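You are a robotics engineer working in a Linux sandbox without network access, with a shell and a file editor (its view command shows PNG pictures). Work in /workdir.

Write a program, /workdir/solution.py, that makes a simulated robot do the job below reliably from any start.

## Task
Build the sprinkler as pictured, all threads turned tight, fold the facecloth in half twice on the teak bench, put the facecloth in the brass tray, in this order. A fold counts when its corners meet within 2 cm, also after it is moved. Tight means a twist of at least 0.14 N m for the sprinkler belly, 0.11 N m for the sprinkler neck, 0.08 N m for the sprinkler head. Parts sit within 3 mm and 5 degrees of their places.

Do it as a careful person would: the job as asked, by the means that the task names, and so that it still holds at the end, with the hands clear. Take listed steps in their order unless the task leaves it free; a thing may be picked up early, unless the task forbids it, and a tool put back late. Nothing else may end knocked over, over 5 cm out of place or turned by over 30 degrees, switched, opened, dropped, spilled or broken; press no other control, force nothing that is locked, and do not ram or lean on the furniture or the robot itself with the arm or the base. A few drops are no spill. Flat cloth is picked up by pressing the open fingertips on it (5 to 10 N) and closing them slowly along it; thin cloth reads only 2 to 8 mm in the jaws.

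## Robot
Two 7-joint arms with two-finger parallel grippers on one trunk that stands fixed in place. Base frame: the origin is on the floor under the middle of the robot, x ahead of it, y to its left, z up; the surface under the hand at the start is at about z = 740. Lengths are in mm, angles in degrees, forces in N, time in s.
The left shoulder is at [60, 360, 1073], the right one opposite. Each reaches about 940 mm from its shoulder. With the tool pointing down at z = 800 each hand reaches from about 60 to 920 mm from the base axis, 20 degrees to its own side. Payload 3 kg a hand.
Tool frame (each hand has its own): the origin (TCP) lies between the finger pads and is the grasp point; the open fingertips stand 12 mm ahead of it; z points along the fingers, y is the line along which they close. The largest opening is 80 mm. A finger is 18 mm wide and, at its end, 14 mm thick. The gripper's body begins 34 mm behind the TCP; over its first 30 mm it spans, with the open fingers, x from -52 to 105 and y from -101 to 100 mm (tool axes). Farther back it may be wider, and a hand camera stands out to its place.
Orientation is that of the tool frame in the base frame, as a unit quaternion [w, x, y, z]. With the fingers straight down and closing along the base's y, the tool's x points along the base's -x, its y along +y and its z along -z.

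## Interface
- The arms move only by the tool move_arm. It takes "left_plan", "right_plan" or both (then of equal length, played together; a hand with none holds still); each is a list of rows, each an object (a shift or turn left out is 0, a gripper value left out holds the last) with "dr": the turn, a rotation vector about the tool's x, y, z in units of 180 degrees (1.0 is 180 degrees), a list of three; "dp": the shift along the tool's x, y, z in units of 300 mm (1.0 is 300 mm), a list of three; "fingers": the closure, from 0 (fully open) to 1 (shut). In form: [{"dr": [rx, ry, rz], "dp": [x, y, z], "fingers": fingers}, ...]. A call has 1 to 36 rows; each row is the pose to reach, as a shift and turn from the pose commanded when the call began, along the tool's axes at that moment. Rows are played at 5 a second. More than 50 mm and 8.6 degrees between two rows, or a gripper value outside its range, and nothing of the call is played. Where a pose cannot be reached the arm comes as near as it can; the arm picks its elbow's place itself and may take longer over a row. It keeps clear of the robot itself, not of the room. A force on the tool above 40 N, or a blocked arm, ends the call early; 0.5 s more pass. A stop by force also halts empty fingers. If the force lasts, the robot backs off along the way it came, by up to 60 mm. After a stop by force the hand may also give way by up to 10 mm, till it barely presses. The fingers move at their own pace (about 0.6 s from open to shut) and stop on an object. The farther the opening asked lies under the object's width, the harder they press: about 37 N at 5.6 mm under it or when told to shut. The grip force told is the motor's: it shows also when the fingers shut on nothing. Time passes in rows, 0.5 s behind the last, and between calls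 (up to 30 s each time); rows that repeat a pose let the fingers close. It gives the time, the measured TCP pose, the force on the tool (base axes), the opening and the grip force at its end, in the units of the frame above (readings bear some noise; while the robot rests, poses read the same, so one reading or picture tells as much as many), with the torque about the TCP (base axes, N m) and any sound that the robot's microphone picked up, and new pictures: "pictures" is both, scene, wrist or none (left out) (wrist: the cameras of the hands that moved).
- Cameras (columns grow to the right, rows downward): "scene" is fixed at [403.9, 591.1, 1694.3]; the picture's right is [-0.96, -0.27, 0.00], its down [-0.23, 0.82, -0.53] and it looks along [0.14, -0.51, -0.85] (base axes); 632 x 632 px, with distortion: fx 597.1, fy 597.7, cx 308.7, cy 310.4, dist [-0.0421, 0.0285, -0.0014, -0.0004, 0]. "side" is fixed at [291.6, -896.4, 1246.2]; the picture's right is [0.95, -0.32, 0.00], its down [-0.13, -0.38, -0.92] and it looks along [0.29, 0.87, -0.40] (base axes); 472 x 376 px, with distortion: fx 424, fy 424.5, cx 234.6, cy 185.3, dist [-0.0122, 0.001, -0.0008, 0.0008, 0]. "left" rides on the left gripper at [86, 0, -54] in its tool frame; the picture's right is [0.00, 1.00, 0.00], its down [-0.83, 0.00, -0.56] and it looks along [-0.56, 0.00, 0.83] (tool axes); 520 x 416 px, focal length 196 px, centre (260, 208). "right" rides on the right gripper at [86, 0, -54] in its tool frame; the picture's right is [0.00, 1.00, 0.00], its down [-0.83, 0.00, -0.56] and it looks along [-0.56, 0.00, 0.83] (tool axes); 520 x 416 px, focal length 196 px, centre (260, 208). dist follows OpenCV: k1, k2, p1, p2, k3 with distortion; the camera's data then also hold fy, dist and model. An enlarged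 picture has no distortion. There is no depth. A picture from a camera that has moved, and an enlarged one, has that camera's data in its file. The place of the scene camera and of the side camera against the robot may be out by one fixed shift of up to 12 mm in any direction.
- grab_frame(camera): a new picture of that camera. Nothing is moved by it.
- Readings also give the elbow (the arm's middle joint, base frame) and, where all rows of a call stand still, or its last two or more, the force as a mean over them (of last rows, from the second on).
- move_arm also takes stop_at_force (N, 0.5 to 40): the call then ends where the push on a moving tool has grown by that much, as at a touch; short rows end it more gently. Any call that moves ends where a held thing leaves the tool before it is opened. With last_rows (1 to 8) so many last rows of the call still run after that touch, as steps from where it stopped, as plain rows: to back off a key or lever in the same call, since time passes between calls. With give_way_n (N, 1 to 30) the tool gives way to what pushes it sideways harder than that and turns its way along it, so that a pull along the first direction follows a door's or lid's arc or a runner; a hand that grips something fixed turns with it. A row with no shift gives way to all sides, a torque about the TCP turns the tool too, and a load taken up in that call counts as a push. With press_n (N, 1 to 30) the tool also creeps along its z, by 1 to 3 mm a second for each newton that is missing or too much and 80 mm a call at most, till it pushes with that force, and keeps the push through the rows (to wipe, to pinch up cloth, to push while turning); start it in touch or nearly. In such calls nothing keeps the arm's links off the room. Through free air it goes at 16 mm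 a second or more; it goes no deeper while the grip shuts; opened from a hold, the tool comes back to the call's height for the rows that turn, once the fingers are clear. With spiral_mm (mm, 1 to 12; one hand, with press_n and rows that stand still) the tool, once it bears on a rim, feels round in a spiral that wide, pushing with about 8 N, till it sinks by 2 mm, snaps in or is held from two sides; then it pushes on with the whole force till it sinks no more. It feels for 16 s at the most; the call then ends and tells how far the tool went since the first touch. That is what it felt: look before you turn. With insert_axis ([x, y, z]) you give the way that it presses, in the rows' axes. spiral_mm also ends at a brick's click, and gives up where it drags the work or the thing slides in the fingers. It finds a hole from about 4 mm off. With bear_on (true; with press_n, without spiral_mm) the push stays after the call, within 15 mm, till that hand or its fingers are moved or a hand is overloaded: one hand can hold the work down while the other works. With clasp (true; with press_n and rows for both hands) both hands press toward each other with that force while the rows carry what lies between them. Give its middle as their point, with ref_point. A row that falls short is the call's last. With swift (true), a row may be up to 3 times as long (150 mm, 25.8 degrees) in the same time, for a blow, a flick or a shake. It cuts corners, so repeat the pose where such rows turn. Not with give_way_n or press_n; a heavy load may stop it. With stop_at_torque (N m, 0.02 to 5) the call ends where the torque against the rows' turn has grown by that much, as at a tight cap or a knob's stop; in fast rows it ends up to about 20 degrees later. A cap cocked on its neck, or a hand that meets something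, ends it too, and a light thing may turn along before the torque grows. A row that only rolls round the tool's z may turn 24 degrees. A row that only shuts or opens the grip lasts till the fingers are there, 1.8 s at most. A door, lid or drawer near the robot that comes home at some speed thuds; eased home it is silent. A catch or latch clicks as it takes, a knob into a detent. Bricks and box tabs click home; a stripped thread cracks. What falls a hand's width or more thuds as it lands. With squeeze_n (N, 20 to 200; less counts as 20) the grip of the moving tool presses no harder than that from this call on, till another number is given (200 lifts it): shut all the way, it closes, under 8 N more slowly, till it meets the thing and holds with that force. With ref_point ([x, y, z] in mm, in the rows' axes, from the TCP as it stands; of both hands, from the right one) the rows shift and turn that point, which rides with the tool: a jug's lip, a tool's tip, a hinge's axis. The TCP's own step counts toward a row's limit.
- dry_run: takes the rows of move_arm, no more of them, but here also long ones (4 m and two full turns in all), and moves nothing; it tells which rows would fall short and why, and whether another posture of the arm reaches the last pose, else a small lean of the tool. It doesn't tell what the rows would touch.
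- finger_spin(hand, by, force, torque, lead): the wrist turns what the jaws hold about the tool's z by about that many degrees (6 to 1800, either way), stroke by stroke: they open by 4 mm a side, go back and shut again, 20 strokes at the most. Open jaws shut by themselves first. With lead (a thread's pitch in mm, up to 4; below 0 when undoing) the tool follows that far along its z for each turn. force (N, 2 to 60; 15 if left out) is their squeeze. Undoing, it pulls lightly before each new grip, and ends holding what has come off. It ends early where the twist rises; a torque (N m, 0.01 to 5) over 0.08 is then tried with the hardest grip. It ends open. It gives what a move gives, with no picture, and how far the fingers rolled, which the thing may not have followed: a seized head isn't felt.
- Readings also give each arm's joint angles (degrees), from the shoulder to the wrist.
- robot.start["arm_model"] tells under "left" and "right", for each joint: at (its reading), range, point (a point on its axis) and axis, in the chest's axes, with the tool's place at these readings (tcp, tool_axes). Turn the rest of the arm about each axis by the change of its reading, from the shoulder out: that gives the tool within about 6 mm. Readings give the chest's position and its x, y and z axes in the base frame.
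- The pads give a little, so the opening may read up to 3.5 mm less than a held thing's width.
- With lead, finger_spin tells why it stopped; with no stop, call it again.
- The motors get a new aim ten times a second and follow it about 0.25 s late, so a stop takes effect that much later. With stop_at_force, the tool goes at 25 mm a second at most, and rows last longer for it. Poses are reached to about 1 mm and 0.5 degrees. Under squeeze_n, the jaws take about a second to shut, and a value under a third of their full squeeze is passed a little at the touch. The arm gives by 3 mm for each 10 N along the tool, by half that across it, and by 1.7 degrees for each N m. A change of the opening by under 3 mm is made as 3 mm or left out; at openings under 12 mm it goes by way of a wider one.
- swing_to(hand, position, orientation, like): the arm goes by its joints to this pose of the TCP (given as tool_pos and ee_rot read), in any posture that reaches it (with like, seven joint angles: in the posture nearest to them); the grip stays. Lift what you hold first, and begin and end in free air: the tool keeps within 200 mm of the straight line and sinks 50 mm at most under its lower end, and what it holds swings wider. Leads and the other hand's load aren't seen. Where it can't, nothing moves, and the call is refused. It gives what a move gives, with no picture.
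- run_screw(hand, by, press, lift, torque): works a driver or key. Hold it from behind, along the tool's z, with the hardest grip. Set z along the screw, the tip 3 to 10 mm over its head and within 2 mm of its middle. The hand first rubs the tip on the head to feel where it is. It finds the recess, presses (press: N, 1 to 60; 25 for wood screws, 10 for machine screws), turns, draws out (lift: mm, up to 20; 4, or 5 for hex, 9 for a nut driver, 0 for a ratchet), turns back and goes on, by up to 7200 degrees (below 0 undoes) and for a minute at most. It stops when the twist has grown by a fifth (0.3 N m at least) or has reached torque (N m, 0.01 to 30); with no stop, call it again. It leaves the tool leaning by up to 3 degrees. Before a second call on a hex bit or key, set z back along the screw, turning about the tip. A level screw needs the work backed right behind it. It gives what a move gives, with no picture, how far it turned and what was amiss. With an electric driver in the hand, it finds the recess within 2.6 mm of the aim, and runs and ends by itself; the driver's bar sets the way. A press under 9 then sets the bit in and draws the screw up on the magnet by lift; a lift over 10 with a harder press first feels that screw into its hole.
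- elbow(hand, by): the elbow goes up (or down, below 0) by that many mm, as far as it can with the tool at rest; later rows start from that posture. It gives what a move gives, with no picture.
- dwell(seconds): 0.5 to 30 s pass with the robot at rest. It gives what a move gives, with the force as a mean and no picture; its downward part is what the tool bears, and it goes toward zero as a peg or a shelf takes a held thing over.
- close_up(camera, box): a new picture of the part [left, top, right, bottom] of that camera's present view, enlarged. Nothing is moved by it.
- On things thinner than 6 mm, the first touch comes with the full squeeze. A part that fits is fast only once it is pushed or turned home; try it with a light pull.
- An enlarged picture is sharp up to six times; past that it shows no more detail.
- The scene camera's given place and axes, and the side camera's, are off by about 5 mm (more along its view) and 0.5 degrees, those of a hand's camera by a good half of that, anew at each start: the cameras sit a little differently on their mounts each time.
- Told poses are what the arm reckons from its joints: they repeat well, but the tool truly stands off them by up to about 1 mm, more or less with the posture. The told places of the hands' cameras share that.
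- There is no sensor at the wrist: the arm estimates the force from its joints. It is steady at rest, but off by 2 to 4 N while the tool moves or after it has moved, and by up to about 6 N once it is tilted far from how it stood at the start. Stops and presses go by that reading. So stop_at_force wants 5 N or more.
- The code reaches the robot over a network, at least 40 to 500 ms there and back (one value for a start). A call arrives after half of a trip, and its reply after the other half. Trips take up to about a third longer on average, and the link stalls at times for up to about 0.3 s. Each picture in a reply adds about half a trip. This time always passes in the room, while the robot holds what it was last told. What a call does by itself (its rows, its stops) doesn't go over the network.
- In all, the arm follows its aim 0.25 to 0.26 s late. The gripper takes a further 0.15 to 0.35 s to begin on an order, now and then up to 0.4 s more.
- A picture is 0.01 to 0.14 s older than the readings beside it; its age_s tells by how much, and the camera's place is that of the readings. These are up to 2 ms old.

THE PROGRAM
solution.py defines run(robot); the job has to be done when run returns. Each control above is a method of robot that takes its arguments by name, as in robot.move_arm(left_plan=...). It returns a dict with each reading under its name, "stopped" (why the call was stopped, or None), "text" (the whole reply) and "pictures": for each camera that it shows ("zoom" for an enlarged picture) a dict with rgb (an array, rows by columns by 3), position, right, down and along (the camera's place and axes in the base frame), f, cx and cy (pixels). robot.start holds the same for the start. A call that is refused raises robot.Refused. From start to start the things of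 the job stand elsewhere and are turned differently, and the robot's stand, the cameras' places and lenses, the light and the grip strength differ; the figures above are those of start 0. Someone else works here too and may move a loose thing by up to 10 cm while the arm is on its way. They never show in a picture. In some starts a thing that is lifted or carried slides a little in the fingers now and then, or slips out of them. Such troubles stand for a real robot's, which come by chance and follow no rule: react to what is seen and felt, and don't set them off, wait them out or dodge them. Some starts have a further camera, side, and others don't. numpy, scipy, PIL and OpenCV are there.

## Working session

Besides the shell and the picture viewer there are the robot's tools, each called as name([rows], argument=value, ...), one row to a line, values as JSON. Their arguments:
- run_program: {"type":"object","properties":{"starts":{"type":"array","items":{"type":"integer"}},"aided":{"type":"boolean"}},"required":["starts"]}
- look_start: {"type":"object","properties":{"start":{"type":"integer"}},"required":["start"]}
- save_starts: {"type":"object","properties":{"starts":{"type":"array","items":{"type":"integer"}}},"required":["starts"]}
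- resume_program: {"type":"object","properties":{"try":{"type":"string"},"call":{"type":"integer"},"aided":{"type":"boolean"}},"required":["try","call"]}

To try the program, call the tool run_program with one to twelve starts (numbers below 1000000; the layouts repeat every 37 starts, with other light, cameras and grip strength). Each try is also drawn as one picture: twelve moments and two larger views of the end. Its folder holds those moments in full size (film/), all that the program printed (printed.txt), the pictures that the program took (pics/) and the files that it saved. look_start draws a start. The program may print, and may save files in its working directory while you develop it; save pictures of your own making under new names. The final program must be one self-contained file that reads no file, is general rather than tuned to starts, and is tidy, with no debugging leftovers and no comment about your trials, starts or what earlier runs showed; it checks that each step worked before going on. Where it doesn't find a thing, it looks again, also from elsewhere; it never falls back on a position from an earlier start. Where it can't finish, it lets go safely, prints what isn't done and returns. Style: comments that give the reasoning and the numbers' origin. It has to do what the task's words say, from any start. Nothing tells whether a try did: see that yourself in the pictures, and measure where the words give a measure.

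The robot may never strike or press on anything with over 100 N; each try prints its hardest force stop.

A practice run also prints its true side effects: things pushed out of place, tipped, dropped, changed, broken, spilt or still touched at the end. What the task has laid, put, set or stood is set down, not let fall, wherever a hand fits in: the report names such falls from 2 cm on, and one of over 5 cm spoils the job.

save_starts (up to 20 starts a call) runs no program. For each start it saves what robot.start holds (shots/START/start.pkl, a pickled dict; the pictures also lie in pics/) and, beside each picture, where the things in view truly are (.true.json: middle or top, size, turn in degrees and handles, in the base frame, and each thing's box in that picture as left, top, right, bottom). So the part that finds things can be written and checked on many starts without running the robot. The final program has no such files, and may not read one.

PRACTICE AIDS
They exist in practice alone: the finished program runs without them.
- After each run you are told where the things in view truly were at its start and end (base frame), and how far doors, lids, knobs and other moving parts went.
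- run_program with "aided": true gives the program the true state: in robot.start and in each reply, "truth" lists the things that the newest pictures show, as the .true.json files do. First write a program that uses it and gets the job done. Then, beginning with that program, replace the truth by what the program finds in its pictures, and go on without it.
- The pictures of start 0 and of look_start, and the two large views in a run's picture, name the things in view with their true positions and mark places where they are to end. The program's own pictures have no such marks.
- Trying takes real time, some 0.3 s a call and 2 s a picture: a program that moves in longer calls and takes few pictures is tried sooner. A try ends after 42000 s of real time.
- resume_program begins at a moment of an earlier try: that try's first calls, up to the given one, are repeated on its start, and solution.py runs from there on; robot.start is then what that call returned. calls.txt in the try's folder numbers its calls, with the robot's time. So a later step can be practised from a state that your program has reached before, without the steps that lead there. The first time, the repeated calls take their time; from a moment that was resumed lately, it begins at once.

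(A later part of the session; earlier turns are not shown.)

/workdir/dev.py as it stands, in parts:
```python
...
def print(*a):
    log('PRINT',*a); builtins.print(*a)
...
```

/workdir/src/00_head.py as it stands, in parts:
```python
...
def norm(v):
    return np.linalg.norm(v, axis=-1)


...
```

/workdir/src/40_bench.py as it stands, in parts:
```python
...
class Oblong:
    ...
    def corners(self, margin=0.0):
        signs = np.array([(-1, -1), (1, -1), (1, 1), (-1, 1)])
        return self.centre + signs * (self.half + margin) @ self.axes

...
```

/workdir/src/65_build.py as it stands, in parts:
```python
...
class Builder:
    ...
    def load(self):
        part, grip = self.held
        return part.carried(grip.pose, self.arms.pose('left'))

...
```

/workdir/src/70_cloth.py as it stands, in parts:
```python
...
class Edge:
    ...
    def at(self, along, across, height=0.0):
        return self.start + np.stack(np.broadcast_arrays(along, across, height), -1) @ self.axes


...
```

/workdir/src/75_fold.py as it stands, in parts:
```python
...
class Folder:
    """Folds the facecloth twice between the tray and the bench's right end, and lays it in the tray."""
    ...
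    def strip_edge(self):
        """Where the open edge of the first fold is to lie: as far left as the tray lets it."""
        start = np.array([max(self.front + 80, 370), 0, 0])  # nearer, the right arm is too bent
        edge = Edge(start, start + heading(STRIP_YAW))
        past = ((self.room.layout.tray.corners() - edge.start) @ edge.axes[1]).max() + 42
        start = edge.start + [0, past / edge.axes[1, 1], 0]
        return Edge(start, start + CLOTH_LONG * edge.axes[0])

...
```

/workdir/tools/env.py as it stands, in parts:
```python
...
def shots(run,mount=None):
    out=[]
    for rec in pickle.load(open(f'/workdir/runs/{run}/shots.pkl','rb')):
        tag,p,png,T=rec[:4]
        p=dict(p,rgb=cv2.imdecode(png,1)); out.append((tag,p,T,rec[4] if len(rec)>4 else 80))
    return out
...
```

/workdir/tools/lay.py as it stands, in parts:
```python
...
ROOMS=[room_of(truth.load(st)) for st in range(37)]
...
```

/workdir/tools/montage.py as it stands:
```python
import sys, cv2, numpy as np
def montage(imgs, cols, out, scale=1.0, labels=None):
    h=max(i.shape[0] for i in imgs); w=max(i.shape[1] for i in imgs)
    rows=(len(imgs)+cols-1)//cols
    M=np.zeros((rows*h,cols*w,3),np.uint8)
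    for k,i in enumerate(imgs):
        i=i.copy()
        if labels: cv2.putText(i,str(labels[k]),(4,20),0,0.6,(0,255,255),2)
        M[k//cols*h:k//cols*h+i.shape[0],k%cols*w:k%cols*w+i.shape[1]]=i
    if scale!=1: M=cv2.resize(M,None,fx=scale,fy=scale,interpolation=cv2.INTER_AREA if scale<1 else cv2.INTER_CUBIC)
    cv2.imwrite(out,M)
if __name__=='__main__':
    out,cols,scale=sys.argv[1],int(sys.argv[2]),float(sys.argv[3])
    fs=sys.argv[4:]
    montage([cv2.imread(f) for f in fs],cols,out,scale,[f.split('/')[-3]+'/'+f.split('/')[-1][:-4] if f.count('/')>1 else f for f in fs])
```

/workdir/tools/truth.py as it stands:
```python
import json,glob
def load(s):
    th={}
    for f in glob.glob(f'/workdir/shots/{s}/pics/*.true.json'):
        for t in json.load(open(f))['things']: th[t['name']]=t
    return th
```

```bash
cd /workdir && cat tools/reach.py; cat tools/env.py; sed -n 1,60p src/40_bench.py
```

```text
# offline: runs the Folder's choreography on a fake robot that only tracks the joints
exec(open('/workdir/tools/lay.py').read().split("if __name__")[0])
def probe(*a): pass
def log(*a): pass
TURNED=int(sys.argv[1])
class FA:
    def __init__(s,room):
        s.room=room; s.chain=CH; s.p={h:pose_at(S0[h+'_tool_pos']) for h in HANDS}; s.q={h:CH[h].told.copy() for h in HANDS}; s.w={h:80 for h in HANDS}; s.robot=s; s.worst={}; s.pts=room.obstacles(); s.tag=''; s.reply={h+'_finger_force':0 for h in HANDS}
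    def dwell(s,**k): pass
    def pose(s,h): return s.p[h].copy()
    def joints(s,h): return s.q[h]
    def width(s,h): return s.w[h]
    def note(s,k,v):
        import inspect
        if v<s.worst.get(k,(1e9,))[0]: s.worst[k]=(round(v),([f.function for f in inspect.stack(0) if f.function in dir(Folder) and f.function!='go']+['hang'])[0],*s.p['left'][:3].round().astype(int).tolist(),*s.p['right'][:3].round().astype(int).tolist())
    def move_all(s,ways,opening=None,**k):
        hands=list(ways); pts=np.array([[s.p[h],*ways[h]] for h in hands]).swapaxes(0,1)
        for st in steps_through(pts,40,10):
            for h,p in zip(hands,st):
                q=CH[h].track(s.q[h],p[None])
                if q is None: s.note('FAIL '+h,-norm(backed(p,207)[:3]-SHOULDER[h]))
                else: s.q[h]=q[0]
                s.p[h]=p; s.note('reach '+h,800-norm(backed(p,207)[:3]-SHOULDER[h]))
                s.note('link',s.room.ball_gap(*CH[h].balls(s.q[h]),s.pts))
                if p[2]>800: s.note('hand',s.room.gap(p,40,s.pts))
            B=[CH[h].balls(s.q[h]) for h in HANDS]
            B=[(np.vstack([c,s.p[h][:3]+np.array([[0,-65,-65],[0,65,-65],[65,0,-70]])@axes_of(s.p[h]).T]),np.r_[r,42,42,45]) for (c,r),h in zip(B,HANDS)]
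            s.note('arms',(spatial.distance.cdist(B[0][0],B[1][0])-B[0][1][:,None]-B[1][1]).min())
    def move(s,h,*w,**k): s.move_all({h:w},**k)
    def feel(s,h,*w,**k): s.move(h,*[at_height(x,max(x[2],755)) for x in w]); return False
    def grip(s,*a,**k): pass
    def play(s,*a,**k): pass
    def unwind(s,h): s.q[h]=CH[h].track(CH[h].told,steps_through([pose_at(S0[h+'_tool_pos']),s.p[h]]))[-1]; s.note('unwound',0)
def check(*a): pass
class F2(Folder):
    def holds(s,h): return False
    def pinch(s,*a): Folder.pinch(s,*a); return True
    def find_tail(s,**k): return s.strip_edge()
    def inspect(s,edge,h):
        try: Folder.inspect(s,edge,h)
        except AttributeError: pass
        return edge
    def corner_near(s,h,spot,*a): return Corner(spot,0,1)
class FE:
    def closer(s,*a): return None
    def whole(s,*a): return None
for k in (map(int,sys.argv[2].split(',')) if len(sys.argv)>2 else range(37)):
    R=ROOMS[k]; A=FA(R); F=F2(A,FE(),R); find_tray=lambda v:R.layout.tray
    try:
        F.let_go()
        try: F.calibrate()
        except Exception as e:
            if isinstance(e,Mishap): raise
        F.go('right',pose_at((F.front+190,F.end+230,1090),pitch=10)); F.go('right',pose_at((F.front+350,F.end+200,900),-40))
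        A.move('right',pose_at(F.hook,170)); F.trail_down()
        A.move('right',pose_at(F.hook,170)); A.move('left',pose_at(F.hook+[0,330,-250],-60),pose_at(F.hook+[0,290,-290],-90,-55)); A.move('right',pose_at(F.hook,-90))
        find_facing_corner=lambda v,p,t:(p+t,1); F.catch_corner(np.array([0,100,-382.])); F.lay_out(TURNED); F.put_in_tray(F.fold_across(F.fold_lengthwise())); F.go('right',pose_at((F.front+300,F.end+230,1100),pitch=15)); F.go('right',pose_at(R.layout.tray.centre+[-40,0,170],70)); F.lift(R.layout.tray.centre)
    except Mishap as e:
        import traceback; print('MISHAP',e,[f.name for f in traceback.extract_tb(e.__traceback__)][1:])
    lim={'reach left':20,'reach right':20,'link':40,'hand':35,'arms':50}
    print(k,{a:b for a,b in A.worst.items() if b[0]<lim.get(a,1)})
import glob
for _f in sorted(glob.glob('/workdir/src/*.py')): exec(compile(open(_f).read(),_f,'exec'))
import pickle, json, sys, time
sys.path.insert(0,'/workdir/tools')
from montage import montage
SH={s.name:s for s in (FOOT,BELLY,THIMBLE,NECK,COLLAR,HEAD)}
def shots(run,mount=None):
    out=[]
    for rec in pickle.load(open(f'/workdir/runs/{run}/shots.pkl','rb')):
        tag,p,png,T=rec[:4]
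        p=dict(p,rgb=cv2.imdecode(png,1)); out.append((tag,p,T,rec[4] if len(rec)>4 else 80))
    return out
def filepic(n):
    p=json.load(open(n+'.json')); p['rgb']=cv2.imread(n+'.png')[:,:,::-1].copy(); return p
def overlay(view,parts,S=1,crop=None,col=(255,0,255)):
    im=cv2.resize(view.rgb[:,:,::-1],None,fx=S,fy=S,interpolation=cv2.INTER_CUBIC)
    fr=cv2.resize(view.free,None,fx=S,fy=S,interpolation=cv2.INTER_NEAREST); im[fr==0]=im[fr==0]*0.6+np.array([80,0,0])
    for p in parts:
        for q in (view.project(p.edges(view.place)[0])+0.5)*S-0.5:
            if np.abs(q).max()<1e4: cv2.circle(im,tuple((q*4).round().astype(int).tolist()),4 if S>1 else 2,col,-1,cv2.LINE_AA,2)
    if crop:
        c=((view.project(parts[0].centre)+0.5)*S); r=parts[0].shape.reach*1.25*view.scale(parts[0].centre)*S
        M=np.array([[1,0,r-c[0]],[0,1,r-c[1]]])*crop/(2*r); im=cv2.warpAffine(im,M,(crop,crop),flags=cv2.INTER_AREA)
    return im
import os
exec(open('/workdir/dev.py').read().split("def log(")[0])
def log(*a): print(*map(fmt,a))
class _S: truth={}
SPY=_S()
def pics(run):
    d=sorted(glob.glob(f'/workdir/runs/{run}*'))[0] if not run.startswith('/') else run; out={}
    fs=sorted([f for f in glob.glob(d+'/pics/*.png') if not os.path.basename(f).startswith('000_')],key=lambda f:int(os.path.basename(f).split('_')[0]))
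    for f,(n,p,T,w) in zip(fs,pickle.load(open(d+'/shots.pkl','rb'))): out[n]=(dict(p,rgb=cv2.imread(f)[:,:,::-1].copy()),T,w)
    return out
def mosaic(P,ns,m):
    ps=[P[n][0] for n in ns]; rgb=np.vstack([np.hstack([ps[0]['rgb'],ps[1]['rgb']]),np.hstack([ps[2]['rgb'],ps[3]['rgb']])])
    return View({**ps[0],'rgb':rgb},m,80)
def mount_of(run):
    import re
    l=[x for x in open(glob.glob(f'/workdir/runs/{run}*')[0]+'/log.txt') if 'mount' in x][-1]
    a,b=re.findall(r'\[([^\]]*)\]',l)[:2]; f=lambda s:[float(x) if x not in('-','') else 0 for x in s.split(' ')]
    return np.r_[f(a),np.radians(f(b))]

def survey_views(run,k=0):
    P=pics(run); N=list(P); m=mount_of(run); i=[j for j,n in enumerate(N) if P[n][0]['f']<200][k]
    SPY.truth=P[N[i+12]][1]
    return [View(P[N[i]][0],m,80)]+[mosaic(P,N[i+1+4*j:i+5+4*j],m) for j in range(3)]


# ---------------------------------------------------------------- the bench and what stands on it
# Hues as log(red / green) and log(blue / green). The teak's own is measured in each picture,
# and the others count from it, which takes out the colour of the light.
TEAK_HUE = np.array([0.29, -0.44])
BOARD_HUE = np.array([-0.40, 0.45])
PAPER_HUE = np.array([-0.26, 0.35])
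BOARD_TOP, TRAY_FLOOR, TRAY_RIM = BENCH + 10, BENCH + 4, BENCH + 18
BOARD_SIZE, TRAY_SIZE = (300, 220), (280, 210)
BENCH_LENGTH = 1295.0
LEAFLET_WIDTH = 420.0
LEAFLET_SECTION = np.array([(0, 0), (134, 265), (193, 0)], float)  # depth and height of the easel


def likeness(hue, wanted, spread=0.11):
    return np.exp(-0.5 * (norm(hue - wanted) / spread) ** 2)


def commonest(hues, guess):
    """The peak of these hues that lies nearest to a guess."""
    for reach in (0.2, 0.12, 0.08):
        near = hues[norm(hues - guess) < reach]
        guess = np.median(near, axis=0) if len(near) > 50 else guess
    return guess


def tint(view):
    """The picture's hues, counted from the teak's."""
    return view.hue - commonest(view.hue[::4, ::4].reshape(-1, 2), TEAK_HUE)


class Oblong:
    """A level rectangle."""

    def __init__(self, centre, yaw, size):
        self.centre, self.yaw, self.half = np.array(centre, float), yaw, np.array(size) / 2
        self.axes = np.array([heading(yaw), heading(yaw + 90)])

    def local(self, points):
        return (points - self.centre) @ self.axes.T

    def outside(self, points):
        """How far points lie outside, seen from above; below 0 they are inside."""
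        return (np.abs(self.local(points)) - self.half).max(-1)

    def corners(self, margin=0.0):
        signs = np.array([(-1, -1), (1, -1), (1, 1), (-1, 1)])
        return self.centre + signs * (self.half + margin) @ self.axes

    def rim(self, z):
        corners = self.corners()
        points = np.linspace(corners, np.roll(corners, 1, axis=0), 50).reshape(-1, 3)
        return points * [1, 1, 0] + z * UP


class Chart:
    """A level grid; rows run along x and columns along y."""

    def __init__(self, low, high, step):
```

```bash
cd /workdir && python3 tools/p.py 4 390 312 037_start28:13,15,57~-1~0 037_start28:24,30,162,164 037_start28:199,201,240,242
```

```text
(no output)
```

View /workdir/v/a.png

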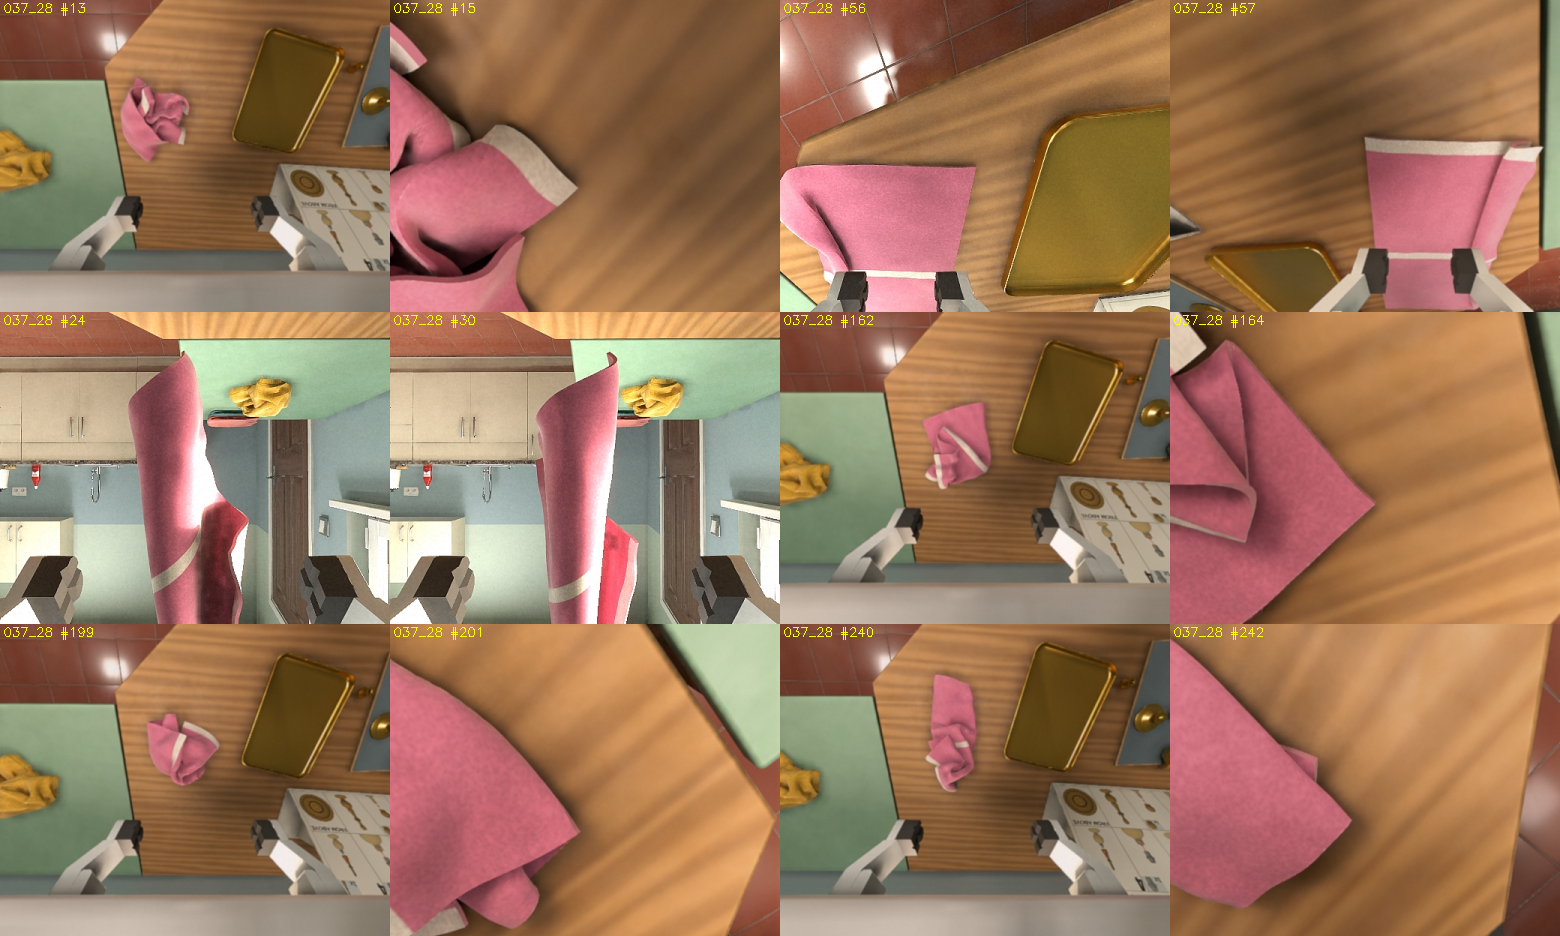

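```bash
cd /workdir && cat > /tmp/g.py <<'E'
exec(open('/workdir/tools/lay.py').read().split("if __name__")[0])
class FA: pass
for k in range(0,37):
    R=ROOMS[k]; F=Folder(None,None,R); e=F.strip_edge(); L=R.layout
    print(k,'front',round(L.front),'end',round(F.end),'strip',e.start[:2].round(),'room',round(e.start[1]-F.end),'Lreach',round(norm(e.start[:2]-[60,360])),'Rfar',round(norm(e.at(397,0)[:2]-[60,-360])),'tray',L.tray.centre[:2].round(),round(L.tray.yaw),'leaf',L.leaflet.corners()[:,:2].min(0).round())
E
python3 /tmp/g.py; python3 tools/pinchlog.py 037 2>&1 | head -5; cat tools/pinchlog.py
```

```text
0 front 334 end -467 strip [ 414. -174.] room 293 Lreach 641 Rfar 729 tray [544.  -3.] 12 leaf [743.  20.]
1 front 334 end -467 strip [414. -88.] room 379 Lreach 571 Rfar 740 tray [532.  71.] 1 leaf [748. -42.]
2 front 334 end -467 strip [ 414. -168.] room 299 Lreach 635 Rfar 729 tray [535.  10.] 15 leaf [840.  97.]
3 front 334 end -517 strip [ 414. -212.] room 305 Lreach 673 Rfar 727 tray [544. -35.] 18 leaf [750. -18.]
4 front 284 end -617 strip [ 370. -248.] room 369 Lreach 683 Rfar 683 tray [462. -83.] -1 leaf [ 698. -136.]
5 front 234 end -467 strip [ 370. -119.] room 348 Lreach 570 Rfar 691 tray [452.  57.] 3 leaf [634. -90.]
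6 front 284 end -517 strip [ 370. -200.] room 317 Lreach 640 Rfar 683 tray [488. -48.] -3 leaf [721.  -4.]
7 front 334 end -517 strip [ 414. -151.] room 366 Lreach 622 Rfar 731 tray [499.  25.] 4 leaf [732. -62.]
8 front 284 end -517 strip [ 370. -178.] room 339 Lreach 621 Rfar 685 tray [524. -41.] -4 leaf [692. -40.]
9 front 384 end -567 strip [ 464. -175.] room 392 Lreach 671 Rfar 779 tray [619. -31.] 0 leaf [ 792. -122.]
10 front 284 end -517 strip [ 370. -184.] room 333 Lreach 626 Rfar 684 tray [525. -38.] 1 leaf [ 681. -163.]
11 front 234 end -467 strip [ 370. -181.] room 286 Lreach 623 Rfar 684 tray [452.  -3.] 4 leaf [689. -25.]
12 front 284 end -567 strip [ 370. -233.] room 334 Lreach 669 Rfar 683 tray [496. -64.] 9 leaf [ 701. -151.]
13 front 284 end -467 strip [ 370. -137.] room 330 Lreach 586 Rfar 689 tray [504.  -3.] -9 leaf [704. -42.]
14 front 234 end -467 strip [ 370. -161.] room 306 Lreach 606 Rfar 686 tray [456.   7.] -1 leaf [664. -90.]
15 front 234 end -467 strip [ 370. -125.] room 342 Lreach 576 Rfar 690 tray [424.  50.] -3 leaf [631. -35.]
16 front 234 end -517 strip [ 370. -163.] room 354 Lreach 608 Rfar 686 tray [457.  -3.] -5 leaf [639. -36.]
17 front 234 end -467 strip [ 370. -140.] room 327 Lreach 588 Rfar 688 tray [463.  32.] 3 leaf [688.  39.]
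18 front 284 end -517 strip [ 370. -180.] room 337 Lreach 622 Rfar 684 tray [477. -13.] 3 leaf [ 688. -144.]
19 front 334 end -517 strip [ 414. -128.] room 389 Lreach 602 Rfar 733 tray [561.  16.] -2 leaf [722. -99.]
20 front 284 end -467 strip [ 370. -171.] room 296 Lreach 615 Rfar 685 tray [489.  12.] 20 leaf [707. -73.]
21 front 284 end -417 strip [370. -68.] room 349 Lreach 528 Rfar 701 tray [480.  93.] 0 leaf [717.  66.]
22 front 384 end -517 strip [ 464. -181.] room 336 Lreach 675 Rfar 778 tray [586. -40.] -8 leaf [798. -55.]
23 front 234 end -417 strip [370. -92.] room 325 Lreach 548 Rfar 696 tray [411.  95.] 1 leaf [659.  15.]
24 front 384 end -567 strip [ 464. -209.] room 358 Lreach 698 Rfar 777 tray [585. -97.] -20 leaf [ 827. -125.]
25 front 234 end -517 strip [ 370. -234.] room 283 Lreach 670 Rfar 683 tray [448. -40.] 16 leaf [634. -31.]
26 front 234 end -417 strip [ 370. -119.] room 298 Lreach 571 Rfar 691 tray [455.  68.] 12 leaf [655. -29.]
27 front 284 end -467 strip [ 370. -118.] room 349 Lreach 570 Rfar 691 tray [448.  56.] 1 leaf [709.  36.]
28 front 384 end -567 strip [ 464. -224.] room 343 Lreach 710 Rfar 777 tray [ 603. -103.] -14 leaf [792. -73.]
29 front 334 end -467 strip [ 414. -121.] room 346 Lreach 598 Rfar 734 tray [564.  40.] 10 leaf [759. -59.]
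30 front 234 end -417 strip [370. -63.] room 354 Lreach 524 Rfar 702 tray [469. 102.] 0 leaf [624.  -1.]
31 front 334 end -467 strip [ 414. -148.] room 319 Lreach 619 Rfar 731 tray [550.  25.] 16 leaf [739.  38.]
32 front 234 end -517 strip [ 370. -169.] room 348 Lreach 613 Rfar 685 tray [453. -14.] -8 leaf [673. -13.]
33 front 334 end -467 strip [ 414. -126.] room 341 Lreach 601 Rfar 734 tray [539.  34.] 3 leaf [751. -19.]
34 front 284 end -567 strip [ 370. -187.] room 380 Lreach 629 Rfar 684 tray [500. -78.] -20 leaf [ 699. -108.]
35 front 334 end -417 strip [414. -85.] room 332 Lreach 569 Rfar 740 tray [529.  85.] 7 leaf [730. -17.]
36 front 334 end -467 strip [ 414. -153.] room 314 Lreach 623 Rfar 731 tray [546.  15.] 10 leaf [757.  16.]
037_start10 19 r op 36 N 7 F  -1.0   0.3   2.0   7.5 z  25.2  18.4  16.1 w 5.2 dt8.8 xy [ 0. -1.]
037_start10 62 l op 36 N 7 F   0.9   2.1   6.1   6.8 z  16.4  15.6  15.8 w 0.0 dt9.2 xy [3. 2.]
037_start10 71 l op 36 N 7 F   0.7   3.0   6.3   7.6 z  16.3  15.7  15.7 w 2.6 dt4.4 xy [1. 2.]
037_start10 75 r op 36 N 7 F  -0.2   2.1   6.4   7.0 z  17.5  16.5  16.8 w 5.2 dt8.7 xy [-0. -1.]
037_start10 91 r op 50 N 10 F   0.5   2.4  10.7  11.7 z  17.6  16.9  17.4 w 8.1 dt8.8 xy [-3. -1.]
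import pickle,sys,glob,numpy as np
for d in sorted(sum([glob.glob(f'runs/{a}_start*') for a in sys.argv[1:]],[])):
    try: st,mv=pickle.load(open(d+'/moves.pkl','rb'))
    except Exception as e: continue
    for i,(n,name,kw,r) in enumerate(mv):
        if name!='move_arm' or 'press_n' not in kw: continue
        for h in('left','right'):
            p=kw.get(h+'_plan')
            if not p or p[-1].get('fingers',0)<0.99 or len(p)<6: continue
            f=lambda k:'%5.1f'%mv[k][3][h+'_contact_force'][2]; z=lambda k:'%5.1f'%(mv[k][3][h+'_tool_pos'][2]-740)
            print(d[5:],n,h[0],'op%3.0f'%mv[i-1][3][h+'_grip_width'],'N',kw['press_n'],'F',*[f(k) for k in range(i-3,i+1)],'z',*[z(k) for k in range(i-2,i+1)],'w',r[h+'_grip_width'],'dt%.1f'%(r['time_s']-mv[i-1][3]['time_s']),'xy',np.round(mv[i-1][3][h+'_contact_force'][:2]))
```

View /workdir/start0/pics/000_scene.png

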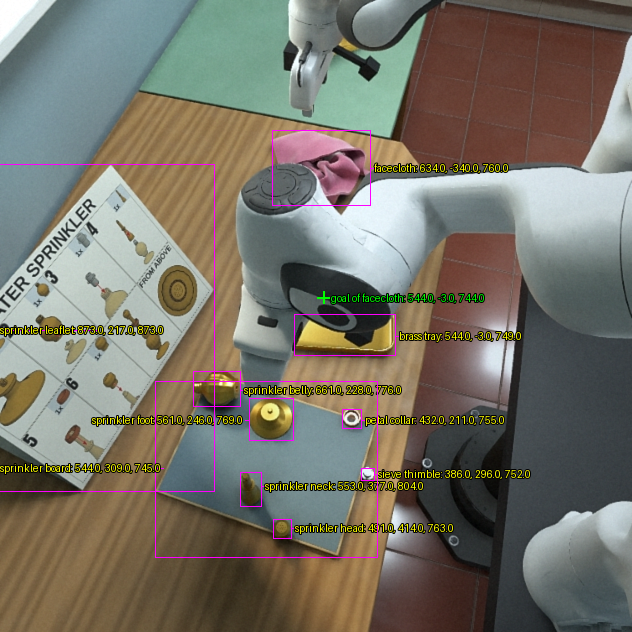

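```bash
cd /workdir && cat > tools/pinchtab.py <<'E'
import pickle,sys,glob,numpy as np,collections
from scipy.spatial.transform import Rotation as Ro
G=collections.defaultdict(list)
for d in sorted(sum([glob.glob(f'runs/{a}_start*') for a in sys.argv[1:]],[])):
    try: st,mv=pickle.load(open(d+'/moves.pkl','rb')); sh=pickle.load(open(d+'/shots.pkl','rb'))
    except Exception as e: continue
    for i,(n,name,kw,r) in enumerate(mv):
        if name!='move_arm' or 'press_n' not in kw: continue
        for h in('left','right'):
            p=kw.get(h+'_plan')
            if not p or p[-1].get('fingers',0)<0.99 or len(p)<8 or len(mv[i-1][2].get(h+'_plan',[]))!=3: continue
            T=[s for s in sh if s[0]<n and 'facecloth' in s[2]][-1][2]['facecloth']; C=np.array(T['own_corners'],float)
            b=mv[i-1][3]; P=np.array(b[h+'_tool_pos']); D=np.linalg.norm(C[:,:2]-P[:2],axis=1); k=D.argmin()
            w,x,y,z=b[h+'_ee_rot']; tilt=round(abs(np.degrees(np.arcsin(Ro.from_quat([x,y,z,w]).as_matrix()[2,1])))/3)*3
            if D[k]<60 and P[2]<760: G[(int(round(b[h+'_grip_width']/2)*2),tilt,'hem' if k<2 else 'plain',int(k))].append((int(D[k]),P[2]-740,r[h+'_grip_width']))
for k,v in sorted(G.items()):
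    if k[0]<46: print(k,len(v),' '.join('%d/%.1f/%.1f'%x for x in sorted(v,key=lambda x:x[2])))
E
python3 tools/pinchtab.py 030 031 032 033 034 035 036 037
```

```text
(30, 0, 'hem', 1) 2 55/18.2/0.0 5/19.9/4.2
(30, 0, 'plain', 2) 1 55/19.8/0.0
(30, 0, 'plain', 3) 2 16/19.0/0.0 59/18.2/16.7
(34, 0, 'hem', 0) 2 26/18.7/0.0 27/18.3/0.0
(34, 0, 'hem', 1) 17 18/17.9/0.0 16/18.5/0.0 28/19.2/0.0 26/18.7/0.0 28/18.0/0.0 26/17.5/0.0 27/19.9/3.2 26/18.5/3.8 48/18.8/3.9 11/19.2/4.0 28/19.9/4.0 25/18.5/4.6 27/18.1/4.6 18/18.7/4.8 25/16.2/4.8 27/19.5/4.9 20/19.8/5.3
(34, 0, 'plain', 2) 4 20/18.2/0.0 26/18.9/0.0 22/17.5/3.6 2/17.3/9.9
(34, 0, 'plain', 3) 9 27/19.4/0.0 29/18.7/0.0 29/15.8/3.2 28/15.9/4.0 26/16.3/4.3 29/16.2/6.4 27/16.1/7.6 28/15.3/9.9 27/15.6/10.0
(36, 0, 'hem', 0) 54 21/18.0/0.0 16/16.0/0.0 20/15.8/0.0 19/15.2/3.6 21/16.0/3.8 21/15.8/4.0 21/15.6/4.0 22/14.4/4.0 22/16.4/4.1 22/16.0/4.1 21/16.1/4.2 21/15.4/4.2 23/15.3/4.2 23/16.0/4.2 20/16.2/4.2 23/16.2/4.2 21/15.8/4.2 23/15.3/4.2 21/15.6/4.3 21/16.1/4.3 22/16.1/4.4 22/16.1/4.4 22/16.3/4.4 23/16.0/4.4 22/15.1/4.5 22/16.4/4.6 21/15.8/4.6 21/16.1/4.6 21/16.0/4.6 22/16.8/4.7 21/15.7/4.8 23/15.8/5.0 22/14.2/5.1 18/15.7/5.2 21/15.2/5.2 21/15.5/5.2 23/16.5/5.2 21/15.9/5.3 22/16.1/5.5 21/16.0/5.6 21/15.2/5.6 21/15.2/5.6 22/16.0/5.7 20/16.3/5.8 20/15.9/5.9 21/15.7/6.0 21/15.8/6.0 22/15.4/6.0 21/16.9/6.2 22/15.8/6.4 21/17.1/6.5 22/17.3/7.1 30/18.6/8.4 20/18.5/8.4
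(36, 0, 'hem', 1) 46 18/17.7/0.0 19/18.7/0.0 17/18.4/0.0 18/18.0/0.0 18/17.6/0.0 18/17.7/2.4 20/18.6/2.6 18/17.4/2.9 19/17.7/3.0 18/16.9/3.4 15/17.9/3.6 18/17.1/4.0 17/16.8/4.0 21/15.8/4.0 18/17.4/4.1 19/17.8/4.1 20/17.2/4.3 18/16.0/4.4 21/15.8/4.4 18/17.2/4.4 18/16.4/4.5 19/17.9/4.6 19/18.5/4.8 23/18.6/4.8 17/17.8/5.3 21/15.8/5.5 19/18.2/5.5 17/17.4/5.9 24/18.3/5.9 18/18.0/6.2 18/16.1/6.2 18/16.9/6.3 18/16.1/6.3 13/19.5/6.4 15/17.1/6.4 18/17.2/6.4 18/17.9/6.5 23/19.0/6.5 18/15.9/6.6 18/16.0/6.6 22/18.5/6.6 18/17.6/6.8 18/17.7/6.8 20/17.5/7.2 18/16.2/7.3 18/17.4/7.5
(36, 0, 'plain', 2) 5 20/15.8/0.0 21/15.4/4.0 24/15.6/4.2 24/16.3/5.2 17/19.2/6.7
(36, 0, 'plain', 3) 53 22/18.2/0.0 21/15.8/0.0 20/15.6/0.0 22/18.6/1.2 21/15.6/2.3 22/16.1/2.6 22/15.7/2.6 21/15.6/3.8 20/15.1/4.0 20/16.3/4.0 23/16.1/4.0 20/15.4/4.1 20/15.4/4.2 21/15.5/4.2 22/15.6/4.2 22/15.1/4.2 23/15.7/4.2 20/15.8/4.2 22/16.0/4.3 21/15.4/4.3 21/15.3/4.3 23/16.0/4.3 22/15.9/4.4 22/15.8/4.4 19/15.7/4.4 19/15.1/4.4 22/15.8/4.4 23/15.9/4.6 23/15.9/4.6 24/15.7/4.6 21/15.4/4.7 21/15.0/4.8 21/15.1/4.8 21/16.1/5.0 22/14.7/5.0 22/15.5/5.3 24/15.6/5.3 22/16.1/5.3 23/15.5/5.5 22/16.0/5.5 23/15.2/5.5 19/16.0/5.6 23/16.0/5.6 21/15.4/5.6 23/16.0/5.6 21/15.9/5.6 23/16.0/5.6 20/15.9/5.9 21/15.3/5.9 21/15.1/6.0 22/15.8/6.1 21/15.2/6.2 22/15.7/6.4
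(36, 6, 'hem', 0) 9 19/17.3/0.0 18/15.8/0.0 16/16.2/3.1 16/16.6/4.4 18/16.6/4.8 16/16.3/4.8 15/17.9/5.0 17/17.1/5.9 14/17.4/6.8
(36, 6, 'hem', 1) 46 18/16.4/3.6 17/17.0/3.7 19/16.7/4.0 18/16.7/4.0 19/16.0/4.0 20/16.7/4.0 17/16.5/4.0 17/16.4/4.0 19/15.9/4.0 19/16.8/4.0 18/16.0/4.0 18/16.7/4.1 18/16.9/4.1 18/17.7/4.3 17/16.7/4.3 20/17.1/4.4 18/14.6/4.6 53/16.6/4.6 18/16.1/4.8 17/14.2/4.8 18/16.2/4.8 19/14.7/4.9 35/15.9/5.0 18/16.5/5.0 29/18.8/5.0 17/15.7/5.0 18/16.5/5.1 20/18.4/5.2 18/16.9/5.3 18/16.5/5.3 17/16.6/5.5 18/15.6/5.6 18/15.7/5.6 18/16.8/5.7 20/17.2/5.9 17/16.6/5.9 19/15.7/5.9 19/16.7/6.0 19/16.7/6.0 15/17.1/6.0 18/16.8/6.2 34/17.8/6.3 42/17.4/6.4 57/19.3/6.7 18/17.5/6.8 16/17.3/6.8
(36, 6, 'plain', 2) 12 19/16.8/0.0 18/16.7/0.0 18/16.4/0.0 19/16.7/0.0 19/16.4/0.0 10/19.1/2.4 27/16.7/4.0 19/16.6/4.4 17/16.4/5.0 17/16.5/5.0 17/16.8/6.1 35/18.0/6.3
(36, 6, 'plain', 3) 20 19/16.0/0.0 18/18.0/3.4 19/17.1/3.6 19/16.5/4.0 19/16.6/4.0 18/16.1/4.0 20/16.6/4.0 17/16.6/4.1 19/16.7/4.1 17/16.9/4.8 18/16.4/5.0 19/19.2/5.2 18/18.0/5.9 18/16.3/6.0 43/17.6/6.1 38/18.9/6.2 2/19.5/6.7 16/16.3/6.7 39/17.5/7.2 58/17.4/7.6
```

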